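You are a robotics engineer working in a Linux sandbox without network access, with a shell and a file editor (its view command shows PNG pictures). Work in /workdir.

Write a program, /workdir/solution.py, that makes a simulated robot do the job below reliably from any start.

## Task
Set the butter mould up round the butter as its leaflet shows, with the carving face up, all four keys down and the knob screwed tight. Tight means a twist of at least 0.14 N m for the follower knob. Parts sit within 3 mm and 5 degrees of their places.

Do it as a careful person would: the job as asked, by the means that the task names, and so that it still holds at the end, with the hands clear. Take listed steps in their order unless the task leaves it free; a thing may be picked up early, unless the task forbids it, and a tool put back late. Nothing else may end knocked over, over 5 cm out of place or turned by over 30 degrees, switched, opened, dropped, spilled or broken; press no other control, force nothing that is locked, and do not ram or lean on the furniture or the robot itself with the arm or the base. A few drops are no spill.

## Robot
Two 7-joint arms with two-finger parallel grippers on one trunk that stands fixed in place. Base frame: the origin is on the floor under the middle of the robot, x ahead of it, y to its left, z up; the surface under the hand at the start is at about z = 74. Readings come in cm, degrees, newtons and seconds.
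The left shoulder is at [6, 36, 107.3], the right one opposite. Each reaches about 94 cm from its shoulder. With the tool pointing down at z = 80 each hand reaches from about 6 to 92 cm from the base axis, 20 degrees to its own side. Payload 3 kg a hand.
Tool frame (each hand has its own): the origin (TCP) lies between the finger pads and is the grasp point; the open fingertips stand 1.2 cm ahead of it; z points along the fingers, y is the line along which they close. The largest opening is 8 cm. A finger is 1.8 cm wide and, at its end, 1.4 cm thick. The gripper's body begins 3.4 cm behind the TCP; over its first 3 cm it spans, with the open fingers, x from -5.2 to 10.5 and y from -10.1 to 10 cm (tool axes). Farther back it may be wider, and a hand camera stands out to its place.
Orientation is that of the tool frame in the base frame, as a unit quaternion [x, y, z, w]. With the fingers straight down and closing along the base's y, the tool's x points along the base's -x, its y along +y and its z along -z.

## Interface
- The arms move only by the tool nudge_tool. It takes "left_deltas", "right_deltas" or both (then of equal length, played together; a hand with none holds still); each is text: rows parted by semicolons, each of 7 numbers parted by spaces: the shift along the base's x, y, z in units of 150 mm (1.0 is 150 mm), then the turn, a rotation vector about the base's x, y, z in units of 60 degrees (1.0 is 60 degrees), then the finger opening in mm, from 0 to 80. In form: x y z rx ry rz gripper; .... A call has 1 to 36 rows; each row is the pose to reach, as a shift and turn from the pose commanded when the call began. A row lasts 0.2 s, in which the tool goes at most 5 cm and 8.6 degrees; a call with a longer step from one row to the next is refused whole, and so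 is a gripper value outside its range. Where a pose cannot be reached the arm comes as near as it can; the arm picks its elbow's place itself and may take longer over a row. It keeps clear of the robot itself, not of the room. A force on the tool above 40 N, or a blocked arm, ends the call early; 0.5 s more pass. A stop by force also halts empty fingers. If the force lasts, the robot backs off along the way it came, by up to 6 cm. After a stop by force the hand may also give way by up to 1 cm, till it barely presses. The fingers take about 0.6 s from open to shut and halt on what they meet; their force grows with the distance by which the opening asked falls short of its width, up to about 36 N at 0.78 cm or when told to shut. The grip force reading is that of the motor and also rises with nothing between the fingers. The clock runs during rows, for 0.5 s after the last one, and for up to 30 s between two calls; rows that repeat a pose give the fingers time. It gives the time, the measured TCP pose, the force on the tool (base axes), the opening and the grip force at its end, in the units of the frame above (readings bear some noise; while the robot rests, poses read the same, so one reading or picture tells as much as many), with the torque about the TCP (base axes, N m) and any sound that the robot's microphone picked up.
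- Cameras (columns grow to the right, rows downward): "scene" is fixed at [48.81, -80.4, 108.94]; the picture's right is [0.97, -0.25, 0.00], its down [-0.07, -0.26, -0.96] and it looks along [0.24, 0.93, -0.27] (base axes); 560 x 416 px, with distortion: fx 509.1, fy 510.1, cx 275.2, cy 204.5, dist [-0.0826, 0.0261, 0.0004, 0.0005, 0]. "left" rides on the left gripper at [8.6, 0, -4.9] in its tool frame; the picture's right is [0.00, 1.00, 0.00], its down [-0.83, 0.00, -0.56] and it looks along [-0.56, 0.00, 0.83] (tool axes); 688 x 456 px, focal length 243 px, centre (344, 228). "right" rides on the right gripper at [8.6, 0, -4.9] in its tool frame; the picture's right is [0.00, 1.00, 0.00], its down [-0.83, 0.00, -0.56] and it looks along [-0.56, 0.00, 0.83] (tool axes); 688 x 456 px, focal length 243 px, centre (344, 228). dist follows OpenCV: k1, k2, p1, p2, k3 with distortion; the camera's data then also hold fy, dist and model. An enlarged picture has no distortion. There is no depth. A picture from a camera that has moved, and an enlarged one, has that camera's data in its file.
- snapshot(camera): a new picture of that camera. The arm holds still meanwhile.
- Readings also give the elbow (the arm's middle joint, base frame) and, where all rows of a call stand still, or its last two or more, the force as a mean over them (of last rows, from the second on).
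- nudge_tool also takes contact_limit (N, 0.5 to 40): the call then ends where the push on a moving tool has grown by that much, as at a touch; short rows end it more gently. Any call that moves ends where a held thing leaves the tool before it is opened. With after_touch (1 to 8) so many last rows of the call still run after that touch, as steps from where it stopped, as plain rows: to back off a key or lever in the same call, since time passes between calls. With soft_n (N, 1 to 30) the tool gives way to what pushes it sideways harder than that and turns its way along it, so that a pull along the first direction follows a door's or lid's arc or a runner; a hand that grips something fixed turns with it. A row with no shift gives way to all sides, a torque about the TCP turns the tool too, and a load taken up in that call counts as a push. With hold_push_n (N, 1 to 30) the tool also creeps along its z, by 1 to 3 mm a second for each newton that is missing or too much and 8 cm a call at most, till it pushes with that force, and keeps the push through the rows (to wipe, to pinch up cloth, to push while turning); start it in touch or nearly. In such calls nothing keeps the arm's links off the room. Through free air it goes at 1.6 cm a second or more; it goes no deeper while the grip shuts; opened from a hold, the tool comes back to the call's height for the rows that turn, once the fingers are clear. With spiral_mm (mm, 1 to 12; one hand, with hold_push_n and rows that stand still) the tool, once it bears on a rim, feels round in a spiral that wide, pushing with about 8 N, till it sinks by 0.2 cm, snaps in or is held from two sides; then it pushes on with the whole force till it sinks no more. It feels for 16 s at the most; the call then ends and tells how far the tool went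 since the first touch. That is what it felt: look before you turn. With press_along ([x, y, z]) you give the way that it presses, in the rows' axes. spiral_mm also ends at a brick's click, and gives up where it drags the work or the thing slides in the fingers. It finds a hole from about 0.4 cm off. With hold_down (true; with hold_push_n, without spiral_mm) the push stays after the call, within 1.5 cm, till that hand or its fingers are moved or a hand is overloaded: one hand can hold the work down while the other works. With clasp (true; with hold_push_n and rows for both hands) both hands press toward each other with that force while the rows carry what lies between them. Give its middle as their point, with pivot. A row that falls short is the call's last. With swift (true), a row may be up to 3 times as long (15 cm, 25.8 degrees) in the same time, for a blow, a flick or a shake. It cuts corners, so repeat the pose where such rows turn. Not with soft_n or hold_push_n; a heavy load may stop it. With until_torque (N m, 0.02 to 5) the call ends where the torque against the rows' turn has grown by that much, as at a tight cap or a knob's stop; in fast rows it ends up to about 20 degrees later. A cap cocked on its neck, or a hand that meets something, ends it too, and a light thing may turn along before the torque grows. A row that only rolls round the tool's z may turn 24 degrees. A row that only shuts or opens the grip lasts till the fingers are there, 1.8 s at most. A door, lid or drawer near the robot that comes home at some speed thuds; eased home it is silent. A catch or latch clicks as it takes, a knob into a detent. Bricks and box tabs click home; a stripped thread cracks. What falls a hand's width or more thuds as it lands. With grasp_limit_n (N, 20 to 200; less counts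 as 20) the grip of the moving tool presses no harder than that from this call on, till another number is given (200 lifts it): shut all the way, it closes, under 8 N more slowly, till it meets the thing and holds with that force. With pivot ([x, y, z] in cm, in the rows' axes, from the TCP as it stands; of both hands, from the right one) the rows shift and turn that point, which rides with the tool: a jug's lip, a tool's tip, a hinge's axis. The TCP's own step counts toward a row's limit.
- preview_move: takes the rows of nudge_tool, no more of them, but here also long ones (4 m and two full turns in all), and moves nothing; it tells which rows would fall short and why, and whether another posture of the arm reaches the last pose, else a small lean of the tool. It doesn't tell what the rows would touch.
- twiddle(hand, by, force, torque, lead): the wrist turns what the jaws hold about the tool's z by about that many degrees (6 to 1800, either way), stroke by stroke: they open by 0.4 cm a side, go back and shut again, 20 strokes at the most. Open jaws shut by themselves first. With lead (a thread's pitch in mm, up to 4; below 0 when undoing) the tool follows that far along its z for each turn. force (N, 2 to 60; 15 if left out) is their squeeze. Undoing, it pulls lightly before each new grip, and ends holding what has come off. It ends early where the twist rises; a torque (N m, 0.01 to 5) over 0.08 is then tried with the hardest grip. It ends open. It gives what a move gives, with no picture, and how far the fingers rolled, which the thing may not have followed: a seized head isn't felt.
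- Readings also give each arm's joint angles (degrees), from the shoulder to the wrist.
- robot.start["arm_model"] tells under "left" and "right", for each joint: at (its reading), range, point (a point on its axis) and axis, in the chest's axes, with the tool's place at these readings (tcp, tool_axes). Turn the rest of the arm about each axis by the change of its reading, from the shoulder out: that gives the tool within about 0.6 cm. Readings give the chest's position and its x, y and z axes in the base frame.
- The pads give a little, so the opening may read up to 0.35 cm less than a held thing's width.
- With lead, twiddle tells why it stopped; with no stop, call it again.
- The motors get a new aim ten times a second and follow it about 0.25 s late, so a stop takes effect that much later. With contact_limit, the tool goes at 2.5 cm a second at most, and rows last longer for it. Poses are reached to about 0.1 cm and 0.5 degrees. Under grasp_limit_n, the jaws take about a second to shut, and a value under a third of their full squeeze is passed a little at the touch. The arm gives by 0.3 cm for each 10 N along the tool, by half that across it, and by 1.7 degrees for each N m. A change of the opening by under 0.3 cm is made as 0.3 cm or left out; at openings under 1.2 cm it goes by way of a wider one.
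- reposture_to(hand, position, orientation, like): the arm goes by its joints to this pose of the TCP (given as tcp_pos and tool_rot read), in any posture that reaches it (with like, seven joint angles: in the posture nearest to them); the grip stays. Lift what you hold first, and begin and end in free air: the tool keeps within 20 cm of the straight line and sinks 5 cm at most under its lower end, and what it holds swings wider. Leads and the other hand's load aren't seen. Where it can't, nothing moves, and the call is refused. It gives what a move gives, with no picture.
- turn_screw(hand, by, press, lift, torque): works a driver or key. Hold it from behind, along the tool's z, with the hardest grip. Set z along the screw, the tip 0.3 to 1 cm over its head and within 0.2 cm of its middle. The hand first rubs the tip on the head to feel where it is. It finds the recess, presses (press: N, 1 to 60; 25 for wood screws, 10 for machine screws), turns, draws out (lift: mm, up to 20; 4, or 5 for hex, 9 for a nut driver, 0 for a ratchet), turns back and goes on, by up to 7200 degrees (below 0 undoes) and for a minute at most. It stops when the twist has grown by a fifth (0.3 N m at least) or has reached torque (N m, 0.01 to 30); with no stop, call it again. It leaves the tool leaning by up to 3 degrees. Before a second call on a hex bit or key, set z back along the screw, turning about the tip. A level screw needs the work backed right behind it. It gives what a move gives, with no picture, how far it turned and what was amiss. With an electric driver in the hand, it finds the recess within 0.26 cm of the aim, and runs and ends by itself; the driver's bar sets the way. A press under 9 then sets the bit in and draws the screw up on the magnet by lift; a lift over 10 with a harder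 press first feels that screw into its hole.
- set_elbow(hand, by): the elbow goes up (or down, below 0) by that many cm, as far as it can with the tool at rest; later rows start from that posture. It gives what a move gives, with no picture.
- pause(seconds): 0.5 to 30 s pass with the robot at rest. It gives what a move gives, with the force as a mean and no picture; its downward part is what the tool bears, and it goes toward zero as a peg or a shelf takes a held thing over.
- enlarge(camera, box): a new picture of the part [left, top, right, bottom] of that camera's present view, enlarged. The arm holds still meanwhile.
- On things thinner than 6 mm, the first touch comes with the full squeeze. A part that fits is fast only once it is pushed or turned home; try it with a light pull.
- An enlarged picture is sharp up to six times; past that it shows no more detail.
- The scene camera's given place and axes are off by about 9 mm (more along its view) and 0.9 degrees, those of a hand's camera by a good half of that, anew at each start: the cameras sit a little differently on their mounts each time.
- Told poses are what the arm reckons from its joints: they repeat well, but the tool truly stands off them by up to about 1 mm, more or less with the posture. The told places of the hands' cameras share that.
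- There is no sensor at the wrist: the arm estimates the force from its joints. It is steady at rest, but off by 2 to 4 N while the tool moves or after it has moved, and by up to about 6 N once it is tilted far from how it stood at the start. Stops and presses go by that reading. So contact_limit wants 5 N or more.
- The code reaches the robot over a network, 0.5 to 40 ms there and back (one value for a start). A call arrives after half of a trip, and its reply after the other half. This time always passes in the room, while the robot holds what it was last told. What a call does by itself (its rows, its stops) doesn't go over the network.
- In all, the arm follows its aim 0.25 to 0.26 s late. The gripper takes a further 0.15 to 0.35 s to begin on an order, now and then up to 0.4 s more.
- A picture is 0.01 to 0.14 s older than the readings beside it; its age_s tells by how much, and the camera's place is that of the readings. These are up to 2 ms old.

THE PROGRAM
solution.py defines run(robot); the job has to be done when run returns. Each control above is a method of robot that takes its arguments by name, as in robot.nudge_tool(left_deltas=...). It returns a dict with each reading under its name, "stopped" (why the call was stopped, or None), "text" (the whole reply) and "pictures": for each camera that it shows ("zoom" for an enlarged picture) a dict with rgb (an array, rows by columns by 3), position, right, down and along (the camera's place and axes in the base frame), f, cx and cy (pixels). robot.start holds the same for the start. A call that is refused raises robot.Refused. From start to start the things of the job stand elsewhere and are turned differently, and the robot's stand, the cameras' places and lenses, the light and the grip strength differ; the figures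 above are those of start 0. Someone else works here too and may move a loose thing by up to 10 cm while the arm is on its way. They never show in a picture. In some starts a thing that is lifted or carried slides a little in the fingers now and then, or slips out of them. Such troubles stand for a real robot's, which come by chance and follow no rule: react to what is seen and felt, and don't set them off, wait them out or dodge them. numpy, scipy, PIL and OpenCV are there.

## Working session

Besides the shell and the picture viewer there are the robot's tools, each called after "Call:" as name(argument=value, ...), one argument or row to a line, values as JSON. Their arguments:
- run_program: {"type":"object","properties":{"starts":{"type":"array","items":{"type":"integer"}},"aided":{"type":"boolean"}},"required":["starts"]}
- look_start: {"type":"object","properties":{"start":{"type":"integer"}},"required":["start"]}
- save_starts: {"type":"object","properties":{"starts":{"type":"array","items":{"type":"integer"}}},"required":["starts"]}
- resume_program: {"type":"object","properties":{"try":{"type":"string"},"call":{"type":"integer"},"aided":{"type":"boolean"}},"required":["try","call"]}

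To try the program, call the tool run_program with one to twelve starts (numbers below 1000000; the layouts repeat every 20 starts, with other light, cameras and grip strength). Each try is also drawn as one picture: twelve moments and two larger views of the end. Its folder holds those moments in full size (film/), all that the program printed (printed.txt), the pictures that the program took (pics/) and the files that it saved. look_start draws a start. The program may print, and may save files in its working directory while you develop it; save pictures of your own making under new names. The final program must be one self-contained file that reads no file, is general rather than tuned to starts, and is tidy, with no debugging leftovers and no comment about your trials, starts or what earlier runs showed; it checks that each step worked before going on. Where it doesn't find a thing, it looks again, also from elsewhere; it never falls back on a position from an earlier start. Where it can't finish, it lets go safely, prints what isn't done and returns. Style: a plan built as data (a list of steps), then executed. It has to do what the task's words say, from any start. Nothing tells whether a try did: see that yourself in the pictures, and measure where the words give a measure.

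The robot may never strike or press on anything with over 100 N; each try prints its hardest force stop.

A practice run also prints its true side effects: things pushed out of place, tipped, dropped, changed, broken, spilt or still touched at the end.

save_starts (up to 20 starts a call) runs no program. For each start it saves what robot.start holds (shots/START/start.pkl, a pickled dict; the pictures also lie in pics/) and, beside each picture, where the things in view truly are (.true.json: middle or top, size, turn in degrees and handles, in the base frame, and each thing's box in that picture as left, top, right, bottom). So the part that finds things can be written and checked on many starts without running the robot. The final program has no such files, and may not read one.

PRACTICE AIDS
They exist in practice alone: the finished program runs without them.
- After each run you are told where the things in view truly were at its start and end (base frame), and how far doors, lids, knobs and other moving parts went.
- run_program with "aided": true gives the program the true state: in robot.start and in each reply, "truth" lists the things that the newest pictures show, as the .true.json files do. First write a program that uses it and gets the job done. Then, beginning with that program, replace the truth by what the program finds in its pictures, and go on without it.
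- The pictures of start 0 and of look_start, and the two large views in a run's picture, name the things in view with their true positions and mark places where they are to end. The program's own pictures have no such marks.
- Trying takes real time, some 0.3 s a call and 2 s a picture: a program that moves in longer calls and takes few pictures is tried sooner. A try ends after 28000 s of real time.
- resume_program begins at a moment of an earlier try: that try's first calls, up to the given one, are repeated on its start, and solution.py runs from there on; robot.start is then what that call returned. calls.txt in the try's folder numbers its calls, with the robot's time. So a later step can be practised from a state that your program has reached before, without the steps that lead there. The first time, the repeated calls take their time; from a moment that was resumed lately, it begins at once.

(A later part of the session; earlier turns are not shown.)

```bash
cd /workdir && cat src/g_job.py src/h_run.py
```

```text
# ---------------------------------------------------------------- the job

# The stations through which each part goes home, as shifts from its place; y counts outward.
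STATIONS = {"end": [(0, 0, 4.0), (0, 0, 1.5), (0, 0, -0.12)],
            "plate": [(0, 0, 9.0), (0, 0, 7.2), (0, 0, 0.8), (0, 0, -0.08)],
            "butter": [(0, 0, 7.5), (0, 0, 1.0), (0, 0, 0)],
            "side": [(0, 4.8, 8.0), (0, 4.8, 1.0), (0, 4.2, 0.08), (0, -0.1, 0.08)],
            "key": [(0, 0, 6.0), (0, 0, 3.3), (0, 0, -0.15)],
            "follower": [(0, 0, 4.0), (0, 0, 1.8), (0, 0, -0.05)],
            "knob": [(0, 0, 3.3), (0, 0, 1.4), (0, 0, 0.2)]}
REACH = 78.5
KNOB_TORQUE_NM = 0.22


class Job(Bench):
    def __init__(self, robot):
        super().__init__(robot)
        self.robot, self.fitted, self.done = robot, {}, set()
        self.strength, self.out_of_grasp = 30.0, collections.Counter()

    @property
    def sole(self):
        return self.all("sole")[0]

    def target(self, kind, number):
        place = PLACES[kind][number]
        stations = [np.multiply(shift, (1, np.sign(place[1, 3]), 1)) for shift in STATIONS[kind]]
        base = {"knob": ("follower", 0), "key": ("end", number // 2)}.get(kind)
        if base:
            return Target(self.fitted[base], inv(PLACES[base[0]][base[1]]) @ place, stations)
        return Target(self.sole, place, stations)

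    # ------------------------------------------------ the sole

    def overreach(self, T):
        """How far the farthest place on a sole at T lies beyond easy reach of the hand that serves it."""
        left, right = self.hands
        spots = [(left, p) for p in apply(T, np.r_[corners(7.9, 4.9, 0), corners(0, 8.5, 0)])] + [(right, T[:3, 3])]
        return max(size((p - hand.shoulder)[:2]) for hand, p in spots) - REACH

    def free_slide(self, obstacles):
        """The shortest slide of the sole into reach that keeps it off the obstacles, or None."""
        sole, options = self.sole, []
        room = min(0.6, clearance(bodies([sole]), obstacles) - 0.1)
        for direction in circle(1, 0, 72):
            slides = [d * direction for d in np.arange(1.0, 32.0)]
            ends = [i for i, slide in enumerate(slides) if self.overreach(shifted(sole.T, slide)) < -0.7]
            if ends:
                gaps = [clearance([(sole.shape, shifted(sole.T, slide))], obstacles, 4.0) for slide in slides[ends[0]::-2]]
                if min(gaps) > room:
                    options.append((ends[0] - 2 * gaps[0], slides[ends[0]]))
        return min(options, key=lambda option: option[0])[1] if options else None

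    def bring_sole_near(self):
        """Slides the sole over the table, with two fingertips in its recess, until all its places are in reach."""
        sole = self.sole
        for _ in range(4):
            if self.overreach(sole.T) < 0.5:
                return
            slide = self.free_slide(bodies(self.besides(sole)))
            if slide is None:
                slide = self.free_slide(bodies([t for t in self.besides(sole) if t.kind in FITTINGS]))
            if slide is None:
                raise Trouble("the sole is out of reach and hemmed in")
            way = slide @ sole.T[:3, :3]
            by_wall = way / max(abs(way[0]) / 4.3, abs(way[1]) / 1.9)
            presses = [(hand, pose(by_wall + 3.75 * Z, rot(Z, yaw) @ DOWN @ rot(Y, pitch)))
                       for pitch in (0, -15, 15, -30, 30) for yaw in (90, -90)
                       for hand in sorted(self.hands, key=lambda h: size(sole.p - h.shoulder))]
            hand, press = next(((h, P) for h, P in presses if h.reaches(sole.T @ P) and h.reaches(shifted(sole.T @ P, slide))), (None, None))
            if hand is None:
                raise Trouble("the sole is out of reach")
            hand.opening = 5.0
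            self.travel(hand, shifted(sole.T @ press, 10 * Z))
            if self.confirm(self.view(hand), sole):
                hand.feel(shifted(sole.T @ press, 1.5 * Z), shifted(sole.T @ press, -0.1 * Z))
                pressed = shifted(hand.aim, -0.3 * Z)
                hand.follow(hand.route((pressed, shifted(pressed, slide + 0.6 * unit(slide))), 0.5))
                sole.move_to(shifted(sole.T, (hand.tool - sole.T @ press)[:3, 3] * [1, 1, 0] - 0.5 * unit(slide)))
                hand.go(shifted(hand.aim, 14 * Z))
                if settle([self.view(hand)], sole, self.things) > SURE:
                    continue
            self.relocate(sole)
        raise Trouble("the sole does not slide into reach")

    # ------------------------------------------------ picking up

    def choose_pick(self, part, target):
        obstacles = bodies(self.besides(part))
        if part.kind == "knob":
            level = square_to(np.cross(Z, part.T[:3, 2]) + 0.05 * part.T[:3, 0], part.T[:3, 2])
            part.T = pose(part.p, np.c_[level, np.cross(part.T[:3, 2], level), part.T[:3, 2]])
        fitting, others = list(grasps(part.kind, True)), list(grasps(part.kind, False))
        options = [picks(self.hands, part, obstacles, fitting, lambda hand, grasp: target.turned_for(hand, part, grasp, obstacles)),
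                   picks(self.hands, part, obstacles, others, lambda hand, grasp: handover(hand, grasp, self.other(hand), part, target, obstacles)),
                   picks(self.hands, part, obstacles, fitting + others, lambda hand, grasp: True)]
        if tilt_of(part.T) < 30 and part.kind in ("plate", "butter", "follower"):
            del options[1]
        return next(itertools.chain(*options), (None, None))

    def draw_nearer(self, part):
        """Hooks the fingertips behind a part that is hard to reach and slides it in; returns whether that could be tried."""
        for hand, opening, tools in hooks(self.hands, part, self.besides(part)):
            hand.opening = opening
            self.travel(hand, backed(tools[0], APPROACH + 2))
            if hand.reach_in(tools[0]):
                hand.feel(*tools[1:], pace=0.3)
                part.T = shifted(part.T, (hand.tool - tools[0])[:3, 3] * [1, 1, 0.5])
                hand.feel(shifted(hand.aim, 0.8 * unit((tools[0] - tools[-1])[:3, 3] * [1, 1, 0])))
            hand.feel(backed(hand.aim, APPROACH))
            return True
        return False

    def come_over(self, part, target):
        """Brings a hand to just short of the part, looking at it on the way; returns the hand and its grasp."""
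        views = [] if self.carrier(part) else self.examine(part) or self.relocate(part)
        for attempt in range(6):
            hand, grasp = self.choose_pick(part, target)
            if (not grasp or part.kind == "butter" and abs(grasp.roll) > 4) and not self.carrier(part) and self.draw_nearer(part):
                views = self.examine(part) or self.relocate(part)
                continue
            if not grasp:
                self.out_of_grasp[part] += 1
                raise Trouble(f"the {part.kind} lies where no hand can take it")
            hand.opening = grasp.opening
            self.travel(hand, shifted(backed(grasp.tool(part.T), APPROACH), 7 * Z))
            if self.confirm(self.view(hand, part), part, views):
                if hand.feel(backed(grasp.tool(part.T), APPROACH)):
                    raise Trouble(f"something is in the way to the {part.kind}")
                if self.confirm(self.view(hand, part), part, views):
                    if hand.reaches(grasp.tool(part.T), -0.3) and opening_for(grasp, part.T, part, bodies(self.besides(part))):
                        return hand, grasp
                    continue
            if attempt > 1 and self.carrier(part):
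                self.loosen(part)
                views = self.examine(part) or self.relocate(part)
            else:
                views = self.relocate(part)
        raise Trouble(f"no grasp on the {part.kind} holds up")

    def close_on(self, hand, part, grasp):
        """Goes in, shuts the fingers and checks that the part is between them."""
        tool = grasp.tool(part.T)
        if not hand.reach_in(backed(tool, 2.5), tool):
            raise Trouble(f"the fingers met something at the {part.kind}")
        if part.kind == "butter":
            hand.grip_gently(grasp.width, self.strength)
            if grasp.width > 5:
                part.shape = butter_shape(min(grasp.width, hand.gap + 0.1 + hand.grip_force / 40))
        elif grasp.roll:
            hand.grip(0, grasp_limit_n=20)
        else:
            hand.grip(0, grasp_limit_n=200)
            self.strength = hand.grip_force
        if not grasp.width - (0.9 if part.kind == "butter" else 0.45) < hand.gap < max(grasp.width, grasp.span) + 0.25:
            raise Trouble(f"the fingers missed the {part.kind}")
        self.loosen(part)
        hand.held, hand.hold, hand.width = part, inv(hand.tool) @ part.T, grasp.width

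    def pick(self, part, target):
        hand, grasp = self.come_over(part, target)
        self.close_on(hand, part, grasp)
        drawn_out = shifted(hand.aim, target.way_out(part))
        if hand.feel(drawn_out, shifted(drawn_out, 2.0 * Z), limit=18):
            raise Trouble(f"the {part.kind} does not come free")
        if grasp.roll and part.kind != "butter":
            hand.grip(0, grasp_limit_n=200)
        hand.go(shifted(hand.aim, 6.0 * Z), pace=2.0)
        slanted = hand.gap > grasp.width + 0.05 or not grasp.roll
        self.measure_hold(hand, self.view(hand, part), [inv(grasp.T)] + [hand.hold] * slanted)
        return hand

    def measure_hold(self, hand, view, guesses=()):
        """Sees how the part lies in the fingers, which it may have slid in or left."""
        if hand.has_lost_hold:
            raise Trouble(f"the {hand.held.kind} has slipped out")
        part, others, tool, results = Thing(hand.held.kind, hand.held.T), self.besides(hand.held), hand.tool, []
        if part.kind == "butter" and hand.width > 5:
            part.shape = butter_shape(hand.gap + hand.grip_force / 100)
        if part.shape.weights[view.edge_points(part, others)].sum() < 25:
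            return
        guesses = list(guesses) or [hand.hold]
        slid = [pose((x, 0, z), rot(Y, pitch)) @ guesses[0]
                for pitch in (0, -15, 15, -30, 30) for x, z in ((0, 0.6), (-0.8, 0), (0.8, 0))]
        shifts, turns = (0.05 if part.kind == "side" else 0.4, 0.15, 0.4), (8.0 if part.kind == "butter" else 1.5, 6.0, 2.0)
        for holds, tolerances in ((guesses, FINE), (slid, COARSE[1:])):
            for hold in holds:
                part.T = tool @ hold
                prior = Prior(part.T, shifts, turns, tool[:3, :3])
                results.append((share_found(fit([view], {part: prior}, others, tolerances)[part]), part.T))
            share, T = max(results, key=lambda result: result[0])
            if share > 0.6:
                break
        if share < 0.35:
            raise Trouble(f"the {part.kind} cannot be made out in the fingers")
        hand.held.T, hand.hold = T, inv(tool) @ T

    def pass_on(self, giver, target):
        """Hands the part over, so that the other hand holds it as it has to be fitted; returns that hand, or None."""
        part, taker = giver.held, self.other(giver)
        given = Grasp(inv(giver.hold), giver.width, 0)
        plan = handover(giver, given, taker, part, target, bodies(self.besides(part)))
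        if not plan:
            return None
        taken, meeting = plan
        self.travel(giver, meeting @ given.T)
        taker.opening = taken.opening
        self.cross(taker, backed(taken.tool(part.T), 10))
        self.measure_hold(giver, self.view(giver, part))
        if taker.feel(backed(taken.tool(part.T), APPROACH)) or not self.confirm(self.view(taker, part), part):
            raise Trouble(f"the {part.kind} is not where the {taker.name} hand expects it")
        giver.hold = inv(giver.tool) @ part.T
        self.close_on(taker, part, taken)
        giver.held = None
        giver.grip(giver.width + 1.0)
        giver.feel(backed(giver.aim, 4.0))
        giver.go(backed(giver.aim, 10.0))
        self.park(giver)
        self.measure_hold(taker, self.view(taker, part), [inv(taken.T)])
        return taker

    def put_down(self, hand):
        """Lays the held part on a free spot of the table."""
        spot = spot_for(hand, hand.held, hand.hold, bodies(self.besides(hand.held)))
        if spot is None:
            raise Trouble(f"there is no room to lay the {hand.held.kind} down")
        tool = spot @ inv(hand.hold)
        self.travel(hand, shifted(tool, 1.5 * Z))
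        hand.feel(shifted(tool, -0.3 * Z), limit=5, pace=0.15)
        self.let_go(hand)

    # ------------------------------------------------ fitting

    def measure(self, hand):
        """Sees the held part and the mould in one picture, where enough of them shows."""
        view = self.view(hand, hand.held) if hand.held.shape.radius < 4 else self.view(hand)
        self.measure_hold(hand, view)
        in_sight = sum(t.shape.weights[view.edge_points(t, self.things)].sum() for t in [self.sole] + self.sole.riders) > 100
        if in_sight and not self.confirm(view, self.sole):
            raise Trouble("the mould is not where it was")

    def advance(self, hand, target, here, there):
        """Takes the held part to the next station; where it lands on a rim it is drawn back and tried a little aside."""
        inward = unit(there - here)
        across = np.cross(X, inward)
        gently = dict(limit=6 if hand.held.kind in ("butter", "knob") else 9, pace=0.25 if there is target.stations[-1] else 0.5)
        for aside in (0 * X, 0 * X, 0.12 * across, -0.12 * across, 0.12 * X, -0.12 * X):
            hand.feel(*[target.pose(shift + aside) @ inv(hand.hold) for shift in (here, there)], **gently)
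            self.measure(hand)
            reached = apply(inv(target.base.T), hand.held.p) - target.place[:3, 3]
            if min(there @ inward, 0) - reached @ inward < (0.16 if there is target.stations[-1] else 0.4):
                return
            hand.feel(target.pose(here) @ inv(hand.hold), limit=15)
            self.measure(hand)
        raise Trouble(f"the {hand.held.kind} does not go home")

    def go_through(self, hand, target, stations):
        """Takes the held part from station to station, correcting at each; in trouble it is drawn back to the last one."""
        for here, there in zip(stations, stations[1:]):
            try:
                self.advance(hand, target, here, there)
            except Trouble:
                if not hand.has_lost_hold:
                    hand.feel(target.pose(target.stations[-2] if there is target.stations[-1] else here) @ inv(hand.hold), limit=15)
                raise

    def bring_in(self, part, target, stations):
        """Fetches the part and takes it through the stations; returns the hand and the target as it suits the hand."""
        hand, turned = self.take(part, target)
        self.travel(hand, turned.pose(stations[0]) @ inv(hand.hold))
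        self.measure(hand)
        self.go_through(hand, turned, stations)
        return hand, turned

    def screw_down(self, hand, target):
        """Sets the knob on the follower's stud and turns it until the twist has risen to that of a tight knob."""
        hand.feel(*[target.pose(shift) @ inv(hand.hold) for shift in target.stations[-2:]], limit=5, pace=0.12)
        hand.held, lean = None, lean_and_yaw(hand.aim)[0]
        on_head = apply(target.pose(), (0, 0, 3.45))
        for _ in range(12):
            reply = self.robot.twiddle(hand=hand.name, by=450, force=20, torque=KNOB_TORQUE_NM, lead=1.3)
            stopped = hand.take_in(reply)["stopped"]
            hand.aim, hand.opening = hand.tool, hand.gap
            if stopped and "torque asked for" in stopped:
                return
            hand.feel(tool_at(on_head, lean_and_yaw(hand.aim)[1], lean))
        raise Trouble("the knob does not come tight")

    def let_go(self, hand):
        hand.held = None
        hand.grip(max(hand.opening, hand.width + 0.9))
        hand.feel(backed(hand.aim, 2.5))
        hand.go(shifted(hand.aim, 4.0 * Z))

    def misfit(self, views, part, target, start=None):
        """How far a part is seen to lie from its place; a turn, or edges that are missing, count as a distance."""
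        goal = target.pose()
        part.T = goal if start is None else start
        support = fit(views, {part: Prior(part.T, (0.3, 0.3, 0.005 if part.kind == "butter" else 0.3), 2.0)}, self.things)[part]
        middle = size(part.centre - apply(goal, part.shape.centre))
        return max(middle, 0.06 * size(step_between(goal, part.T)[3:]), 0.6 - 0.7 * share_found(support))

    def take(self, part, target):
        """Gets the part into a hand that can fit it; returns that hand and the target as it suits the hand."""
        for hand in self.hands:
            if hand.held and hand.held is not part:
                self.put_down(hand)
        hand = next((hand for hand in self.hands if hand.held), None)
        for _ in range(5):
            hand = hand or self.pick(part, target)
            turned = target.turned_for(hand, part, Grasp(inv(hand.hold), hand.width, 0), bodies(self.besides(part)), -0.2)
            if turned and hand.hold[2, 2] < (-0.99 if part.kind == "knob" else -0.7):
                return hand, turned
            hand = self.pass_on(hand, target) or self.put_down(hand)
        raise Trouble(f"the {part.kind} cannot be brought to its place")

    def fit_part(self, kind, number):
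        part, target = self.next_part(kind), self.target(kind, number)
        for allowed in (0.17, 0.22, 0.27) if kind == "butter" else (0.27,):
            hand, turned = self.bring_in(part, target, target.stations[:-1] if kind == "knob" else target.stations)
            if kind == "knob":
                self.screw_down(hand, turned)
            self.let_go(hand)
            view = self.view(hand, part)
            self.confirm(view, self.sole)
            if self.misfit([view], part, target) < allowed or self.misfit(self.look_over(), part, target) < allowed:
                return self.count_as_fitted(part, number)
        raise Trouble(f"the {kind} is not in its place")

    def hang_on_tenons(self, kind, number):
        """Stands a side on the sole with the tenons half through its slots."""
        side, target = self.next_part(kind), self.target(kind, number)
        hand, _ = self.bring_in(side, target, target.stations[:-1] + [target.midway])
        self.let_go(hand)
        side.T = turned_like(side.T, target.pose())
        self.sole.carry(side, shifted(target.place, target.midway * Y))

    def slide_home(self, kind, number):
        """Slides a side home by its top edge, so that the inner finger passes over the butter."""
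        side, target = self.next_part(kind), self.target(kind, number)
        self.done.discard(("hang_on_tenons", kind, number))
        for allowed in (0.0, 0.15, 0.2, 0.27):
            if self.misfit(self.look_over(), side, target, side.T) < allowed:
                self.done.add(("hang_on_tenons", kind, number))
                return self.count_as_fitted(side, number)
            self.sole.carry(side, inv(self.sole.T) @ side.T)
            options = [(hand, grasp) for grasp in top_edge_grasps() for hand in self.hands
                       if all(hand.reaches(grasp.tool(T)) for T in (side.T, shifted(side.T, 8 * Z), target.pose()))]
            if not options:
                raise Trouble("the side is out of reach")
            hand, grasp = options[0]
            hand.opening = grasp.width + 1.2
            self.travel(hand, backed(grasp.tool(side.T), 4.0))
            if not self.confirm(self.view(hand), side):
                raise Trouble("the side does not stand on its tenons")
            self.close_on(hand, side, grasp)
            self.go_through(hand, target, [target.midway, target.stations[-1]])
            self.let_go(hand)
            self.sole.carry(side, target.place)
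        raise Trouble("the side is not in its place")

    def count_as_fitted(self, part, number):
        self.sole.carry(part, PLACES[part.kind][number])
        self.fitted[part.kind, number] = part

    def next_part(self, kind):
        """A part of that kind that is not fitted yet: one that has left the rack first, unless no hand could take it."""
        spare = [t for t in self.all(kind) if t not in self.fitted.values()]
        return min(spare, key=lambda t: (t not in self.sole.riders, self.out_of_grasp[t], self.carrier(t) is not None))

    # ------------------------------------------------ checking and recovering

    def look_over(self):
        return self.examine(self.sole) or self.relocate(self.sole)

    def inspect(self):
        """Looks the mould over; a part that is plainly off its place has to be fitted again."""
        views = self.look_over()
        for (kind, number), part in list(self.fitted.items()):
            before = part.T
            in_sight = sum(part.shape.weights[view.edge_points(part, self.things)].sum() for view in views) > 50
            if in_sight and self.misfit(views, part, Target(self.sole, PLACES[kind][number], [])) > 0.4:
                del self.fitted[kind, number]
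                self.done = {step for step in self.done if step[1:] != (kind, number)}
                self.loosen(part)
            else:
                part.T = before

    def withdraw(self, hand):
        """Brings a hand out of whatever it was at and up to its parking place."""
        if hand.held and hand.has_lost_hold:
            lost, hand.held = hand.held, None
            lost.T = resting(lost.shape, lost.T[:3, :3], np.r_[lost.centre[:2], TABLE])
        hand.aim = hand.tool
        if not hand.held and not hand.is_parked:
            hand.grip(max(hand.opening, min(hand.gap + 1.1, 8.0)) if hand.opening < hand.gap else hand.opening)
            hand.feel(backed(hand.aim, 3.0), limit=15)
        try:
            self.park(hand)
        except Trouble:
            hand.feel(shifted(hand.aim, 6.0 * Z), limit=15)
            hand.unwind()

    def recover(self):
        for hand in sorted(self.hands, key=lambda hand: hand.held is not None):
            self.withdraw(hand)
        if ("survey",) in self.done:
            self.inspect()
            if self.overreach(self.sole.T) > 0.5 and ("plate", 0) not in self.fitted:
                self.done.discard(("bring_sole_near",))

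    def stand_clear(self):
        """Lays down whatever is still held, and parks both hands."""
        for hand in self.hands:
            with contextlib.suppress(Trouble, self.robot.Refused):
                self.withdraw(hand)
        for hand in self.hands:
            with contextlib.suppress(Trouble, self.robot.Refused):
                if hand.held:
                    self.put_down(hand)
                    self.park(hand)


PLAN = [("survey",), ("bring_sole_near",),
        ("fit_part", "end", 0), ("fit_part", "end", 1),
        ("fit_part", "plate", 0),
        ("fit_part", "butter", 0),
        ("hang_on_tenons", "side", 0), ("slide_home", "side", 0),
        ("hang_on_tenons", "side", 1), ("slide_home", "side", 1),
        ("fit_part", "key", 0), ("fit_part", "key", 1), ("fit_part", "key", 2), ("fit_part", "key", 3),
        ("fit_part", "follower", 0),
        ("fit_part", "knob", 0),
        ("inspect",)]
ATTEMPTS = 5


def words_for(step):
    return " ".join(str(word) for word in step).replace("_", " ")


def run(robot):
    """Always does the first step of the plan that is not done, so that a step that came undone is taken up again."""
    job, attempts, troubled = Job(robot), collections.Counter(), False
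    while (left := [step for step in PLAN if step not in job.done]) and attempts[left[0]] < ATTEMPTS:
        step = left[0]
        try:
            if troubled:
                job.recover()
                troubled = False
            else:
                attempts[step] += 1
                getattr(job, step[0])(*step[1:])
                job.done.add(step)
        except (Trouble, robot.Refused) as trouble:
            print(f"{words_for(step)}: {trouble}")
            attempts[step] += troubled
            troubled = True
    job.stand_clear()
    print("Not done: " + "; ".join(map(words_for, left)) if left else "The mould is set up.")
```

Call:
run_program(
  starts=[106,108,110,121],
  aided=true,
)

```text
start 106: the program ran to its end; ended at 1089 s after 504 calls; force stops 0; side effects: none; picture: runs/064_start106/film.png
truly, at the start (base frame, cm): mould sole middle [70.0, 4.6, 75.4], turned -85.0 degrees; mould end middle [60.3, 42.1, 78.5], turned -87.0 degrees; mould side middle [72.8, 33.8, 78.0], turned -87.0 degrees; mould end middle [60.6, 36.1, 78.5], turned -87.0 degrees; mould side middle [78.3, 34.1, 78.0], turned -87.0 degrees; mould key middle [66.5, 29.9, 77.2], turned -87.0 degrees; mould key middle [66.8, 23.9, 77.2], turned -87.0 degrees; mould key middle [61.5, 29.7, 77.2], turned -87.0 degrees; mould key middle [61.8, 23.7, 77.2], turned -87.0 degrees; carved print plate middle [65.7, -20.9, 75.8], turned -93.0 degrees; butter block middle [82.7, -27.5, 76.7], turned 88.0 degrees; mould follower middle [47.9, -19.3, 76.4], turned -60.0 degrees; follower knob middle [46.7, 30.7, 75.7], turned -29.0 degrees; mould parts board middle [65.7, -20.9, 74.6], turned -93.0 degrees; mould rack middle [66.3, 33.4, 74.9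], turned -87.0 degrees; mould leaflet middle [96.0, 10.0, 87.3], turned -99.0 degrees
truly, at the end (base frame, cm): mould sole middle [67.7, 4.8, 75.4], turned -85.0 degrees; mould end middle [67.0, 12.7, 79.5], turned 95.0 degrees; mould side middle [71.4, 5.1, 80.0], turned -85.0 degrees; mould end middle [68.4, -3.1, 79.5], turned 95.0 degrees; mould side middle [64.0, 4.5, 80.0], turned -85.0 degrees; mould key middle [71.9, 13.0, 82.0], turned -85.0 degrees; mould key middle [63.5, -3.5, 82.0], turned 95.0 degrees; mould key middle [58.7, 10.6, 77.2], turned 23.0 degrees; mould key middle [73.2, -2.7, 82.0], turned -85.0 degrees; carved print plate middle [67.7, 4.9, 77.1], turned -85.0 degrees; butter block middle [67.6, 4.9, 79.8], turned 96.0 degrees; mould follower middle [47.8, -19.3, 76.4], turned -60.0 degrees; follower knob middle [46.7, 30.7, 75.7], turned -29.0 degrees; mould rack middle [66.3, 33.3, 74.9], turned -87.0 degrees; striped shirt middle [67.2, 59.6, 77.0], its own corners (two of the hem, then the upper outer ends) [[68.3, 56.4, 74.9], [69.0, 59.0, 74.1], [75.8, 65.4, 74.1], [57.2, 56.9, 74.2]], the middle of its top edge [65.5, 63.9, 74.2], 21% lying open; mould parts board middle [65.7, -20.9, 74.6], turned -93.0 degrees
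fit part end 0: the left hand dropped it
fit part end 1: the left hand dropped it
fit part key 0: the left hand dropped it
fit part key 0: the key does not come free
fit part key 1: the left hand dropped it
fit part key 1: the key lies where no hand can take it
fit part key 3: the key lies where no hand can take it
fit part key 3: the key lies where no hand can take it
fit part key 3: the key lies where no hand can take it
fit part key 3: the key lies where no hand can take it
fit part key 3: the key lies where no hand can take it
Not done: fit part key 3; fit part follower 0; fit part knob 0; inspect

start 108: the program ran to its end; ended at 674 s after 227 calls; force stops 0; side effects: none; picture: runs/064_start108/film.png
truly, at the start (base frame, cm): mould sole middle [67.6, -1.6, 75.4], turned -87.0 degrees; mould end middle [60.6, 35.1, 78.5], turned -92.0 degrees; mould side middle [72.2, 25.6, 78.0], turned -92.0 degrees; mould end middle [60.4, 29.1, 78.5], turned -92.0 degrees; mould side middle [77.7, 25.4, 78.0], turned -92.0 degrees; mould key middle [65.6, 22.4, 77.2], turned -92.0 degrees; mould key middle [65.3, 16.4, 77.2], turned -92.0 degrees; mould key middle [60.6, 22.6, 77.2], turned -92.0 degrees; mould key middle [60.3, 16.6, 77.2], turned -92.0 degrees; carved print plate middle [67.7, -35.9, 75.8], turned 80.0 degrees; butter block middle [78.8, -28.6, 77.4], turned 94.0 degrees; mould follower middle [52.2, -30.2, 76.8], turned -115.0 degrees; follower knob middle [45.8, 24.6, 75.6], turned -160.0 degrees; mould rack middle [65.7, 25.9, 74.9], turned -92.0 degrees; mould parts board middle [67.1, -28.3, 74.6], turned -85.0 degrees; striped shirt middle [67.2, 54.6, 77.0], its own corners (two of the hem, then the upper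 outer ends) [[68.3, 51.4, 74.9], [69.0, 54.0, 74.1], [75.8, 60.4, 74.1], [57.2, 51.9, 74.2]], the middle of its top edge [65.5, 58.9, 74.2], 21% lying open
truly, at the end (base frame, cm): mould sole middle [62.5, -2.8, 75.4], turned -87.0 degrees; mould end middle [62.1, 5.2, 79.5], turned 93.0 degrees; mould side middle [72.2, 25.6, 78.0], turned -92.0 degrees; mould end middle [62.8, -10.7, 79.5], turned 93.0 degrees; mould side middle [77.7, 25.4, 78.0], turned -92.0 degrees; mould key middle [65.6, 22.4, 77.2], turned -92.0 degrees; mould key middle [65.3, 16.4, 77.2], turned -92.0 degrees; mould key middle [60.6, 22.6, 77.2], turned -92.0 degrees; mould key middle [60.3, 16.6, 77.2], turned -92.0 degrees; carved print plate middle [55.4, -17.6, 76.1], turned -175.0 degrees; butter block middle [78.8, -28.7, 77.4], turned 94.0 degrees; mould follower middle [52.2, -30.2, 76.8], turned -115.0 degrees; follower knob middle [45.8, 24.6, 75.6], turned -160.0 degrees; striped shirt middle [67.2, 54.6, 77.0], its own corners (two of the hem, then the upper outer ends) [[68.3, 51.4, 74.9], [69.0, 54.0, 74.1], [75.8, 60.4, 74.1], [57.2, 51.9, 74.2]], the middle of its top edge [65.5, 58.9, 74.2], 21% lying open; mould parts board middle [67.1, -28.3, 74.6], turned -85.0 degrees; mould rack middle [65.7, 25.9, 74.9], turned -92.0 degrees
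fit part end 0: the left hand dropped it
fit part end 1: the left hand dropped it
fit part plate 0: the right hand dropped it
fit part plate 0: the plate lies where no hand can take it
fit part plate 0: the plate lies where no hand can take it
fit part plate 0: the plate does not come free
fit part plate 0: the plate lies where no hand can take it
Not done: fit part plate 0; fit part butter 0; hang on tenons side 0; slide home side 0; hang on tenons side 1; slide home side 1; fit part key 0; fit part key 1; fit part key 2; fit part key 3; fit part follower 0; fit part knob 0; inspect

start 110: the program ran to its end; ended at 1137 s after 530 calls; force stops 0; side effects: none; picture: runs/064_start110/film.png
truly, at the start (base frame, cm): mould sole middle [76.6, 10.1, 75.4], turned -99.0 degrees; mould end middle [68.6, 49.0, 78.5], turned -97.0 degrees; mould side middle [79.3, 38.5, 78.0], turned -97.0 degrees; mould end middle [67.8, 43.0, 78.5], turned -97.0 degrees; mould side middle [84.8, 37.8, 78.0], turned -97.0 degrees; mould key middle [72.4, 35.9, 77.2], turned -97.0 degrees; mould key middle [71.7, 29.9, 77.2], turned -97.0 degrees; mould key middle [67.5, 36.5, 77.2], turned -97.0 degrees; mould key middle [66.7, 30.6, 77.2], turned -97.0 degrees; carved print plate middle [67.7, -21.7, 75.8], turned 98.0 degrees; butter block middle [85.8, -17.8, 77.4], turned -179.0 degrees; mould follower middle [54.5, -13.5, 76.4], turned -60.0 degrees; follower knob middle [60.1, 32.3, 77.6], turned -148.0 degrees; mould parts board middle [72.1, -17.2, 74.6], turned -88.0 degrees; mould rack middle [72.9, 39.3, 74.9], turned -97.0 degrees
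truly, at the end (base frame, cm): mould sole middle [68.2, 10.3, 75.4], turned -99.0 degrees; mould end middle [69.4, 18.1, 79.5], turned -98.0 degrees; mould side middle [71.9, 9.8, 80.0], turned -99.0 degrees; mould end middle [66.9, 2.5, 79.5], turned -98.0 degrees; mould side middle [64.5, 10.8, 80.0], turned -99.0 degrees; mould key middle [74.2, 17.4, 82.0], turned -99.0 degrees; mould key middle [62.1, 3.1, 82.0], turned -99.0 degrees; mould key middle [54.7, 12.3, 74.4], turned 105.0 degrees; mould key middle [71.8, 1.8, 82.0], turned 81.0 degrees; carved print plate middle [68.2, 10.3, 77.1], turned 81.0 degrees; butter block middle [68.2, 10.2, 79.8], turned -99.0 degrees; mould follower middle [54.5, -13.5, 76.4], turned -61.0 degrees; follower knob middle [60.2, 32.0, 77.6], turned -87.0 degrees; mould rack middle [72.9, 39.3, 74.9], turned -97.0 degrees; striped shirt middle [72.2, 64.6, 77.0], its own corners (two of the hem, then the upper outer ends) [[73.3, 61.4, 74.9], [74.0, 64.0, 74.1], [80.8, 70.4, 74.1], [62.2, 61.9, 74.2]], the middle of its top edge [70.5, 68.9, 74.2], 21% lying open
fit part end 0: the left hand dropped it
fit part plate 0: the right hand dropped it
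hang on tenons side 0: the side does not come free
hang on tenons side 1: the left hand dropped it
fit part key 1: the left hand dropped it
fit part key 1: the key lies where no hand can take it
fit part key 2: the left hand stopped in row 4 (left hand): the held thing left the tool; the commanded pose is now the measured one
fit part key 3: the key lies where no hand can take it
fit part key 3: the key lies where no hand can take it
fit part key 3: the key lies where no hand can take it
fit part key 3: the key lies where no hand can take it
fit part key 3: the key lies where no hand can take it
Not done: fit part key 3; fit part follower 0; fit part knob 0; inspect

start 121: the program ran to its end; ended at 1141 s after 518 calls; force stops 0; side effects: none; picture: runs/064_start121/film.png
truly, at the start (base frame, cm): mould sole middle [65.7, -5.8, 75.4], turned 96.0 degrees; mould end middle [64.9, 32.1, 78.5], turned -87.0 degrees; mould side middle [77.3, 23.6, 78.0], turned -87.0 degrees; mould end middle [65.2, 26.1, 78.5], turned -87.0 degrees; mould side middle [82.8, 23.9, 78.0], turned -87.0 degrees; mould key middle [71.0, 19.8, 77.2], turned -87.0 degrees; mould key middle [71.2, 13.8, 77.2], turned -87.0 degrees; mould key middle [66.0, 19.6, 77.2], turned -87.0 degrees; mould key middle [66.2, 13.6, 77.2], turned -87.0 degrees; carved print plate middle [71.0, -31.0, 75.8], turned -90.0 degrees; butter block middle [88.3, -29.5, 76.7], turned -90.0 degrees; mould follower middle [56.7, -34.7, 76.8], turned 110.0 degrees; follower knob middle [51.4, 16.8, 75.8], turned 152.0 degrees; mould rack middle [70.8, 23.3, 74.9], turned -87.0 degrees; mould parts board middle [71.0, -31.0, 74.6], turned -90.0 degrees
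truly, at the end (base frame, cm): mould sole middle [60.4, -5.4, 75.4], turned 97.0 degrees; mould end middle [59.5, 2.4, 79.5], turned -84.0 degrees; mould side middle [64.2, -5.0, 80.0], turned -84.0 degrees; mould end middle [61.2, -13.3, 79.5], turned -84.0 degrees; mould side middle [56.6, -5.8, 80.0], turned -84.0 degrees; mould key middle [54.6, 1.9, 82.0], turned 96.0 degrees; mould key middle [64.4, 3.0, 82.0], turned -84.0 degrees; mould key middle [56.3, -13.8, 82.0], turned 96.0 degrees; mould key middle [66.1, -12.7, 82.0], turned -84.0 degrees; carved print plate middle [60.4, -5.3, 77.1], turned -83.0 degrees; butter block middle [60.4, -5.5, 79.8], turned -83.0 degrees; mould follower middle [60.4, -5.4, 83.5], turned 97.0 degrees; follower knob middle [60.4, -5.4, 86.7], turned -59.0 degrees; striped shirt middle [72.2, 49.6, 77.0], its own corners (two of the hem, then the upper outer ends) [[73.3, 46.4, 74.9], [74.0, 49.0, 74.1], [80.8, 55.4, 74.1], [62.2, 46.9, 74.2]], the middle of its top edge [70.5, 53.9, 74.2], 21% lying open; mould parts board middle [71.0, -31.0, 74.6], turned -90.0 degrees; mould rack middle [70.8, 23.4, 74.9], turned -88.0 degrees
fit part end 0: the left hand dropped it
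fit part end 1: the left hand dropped it
fit part key 3: the left hand dropped it
The mould is set up.
```

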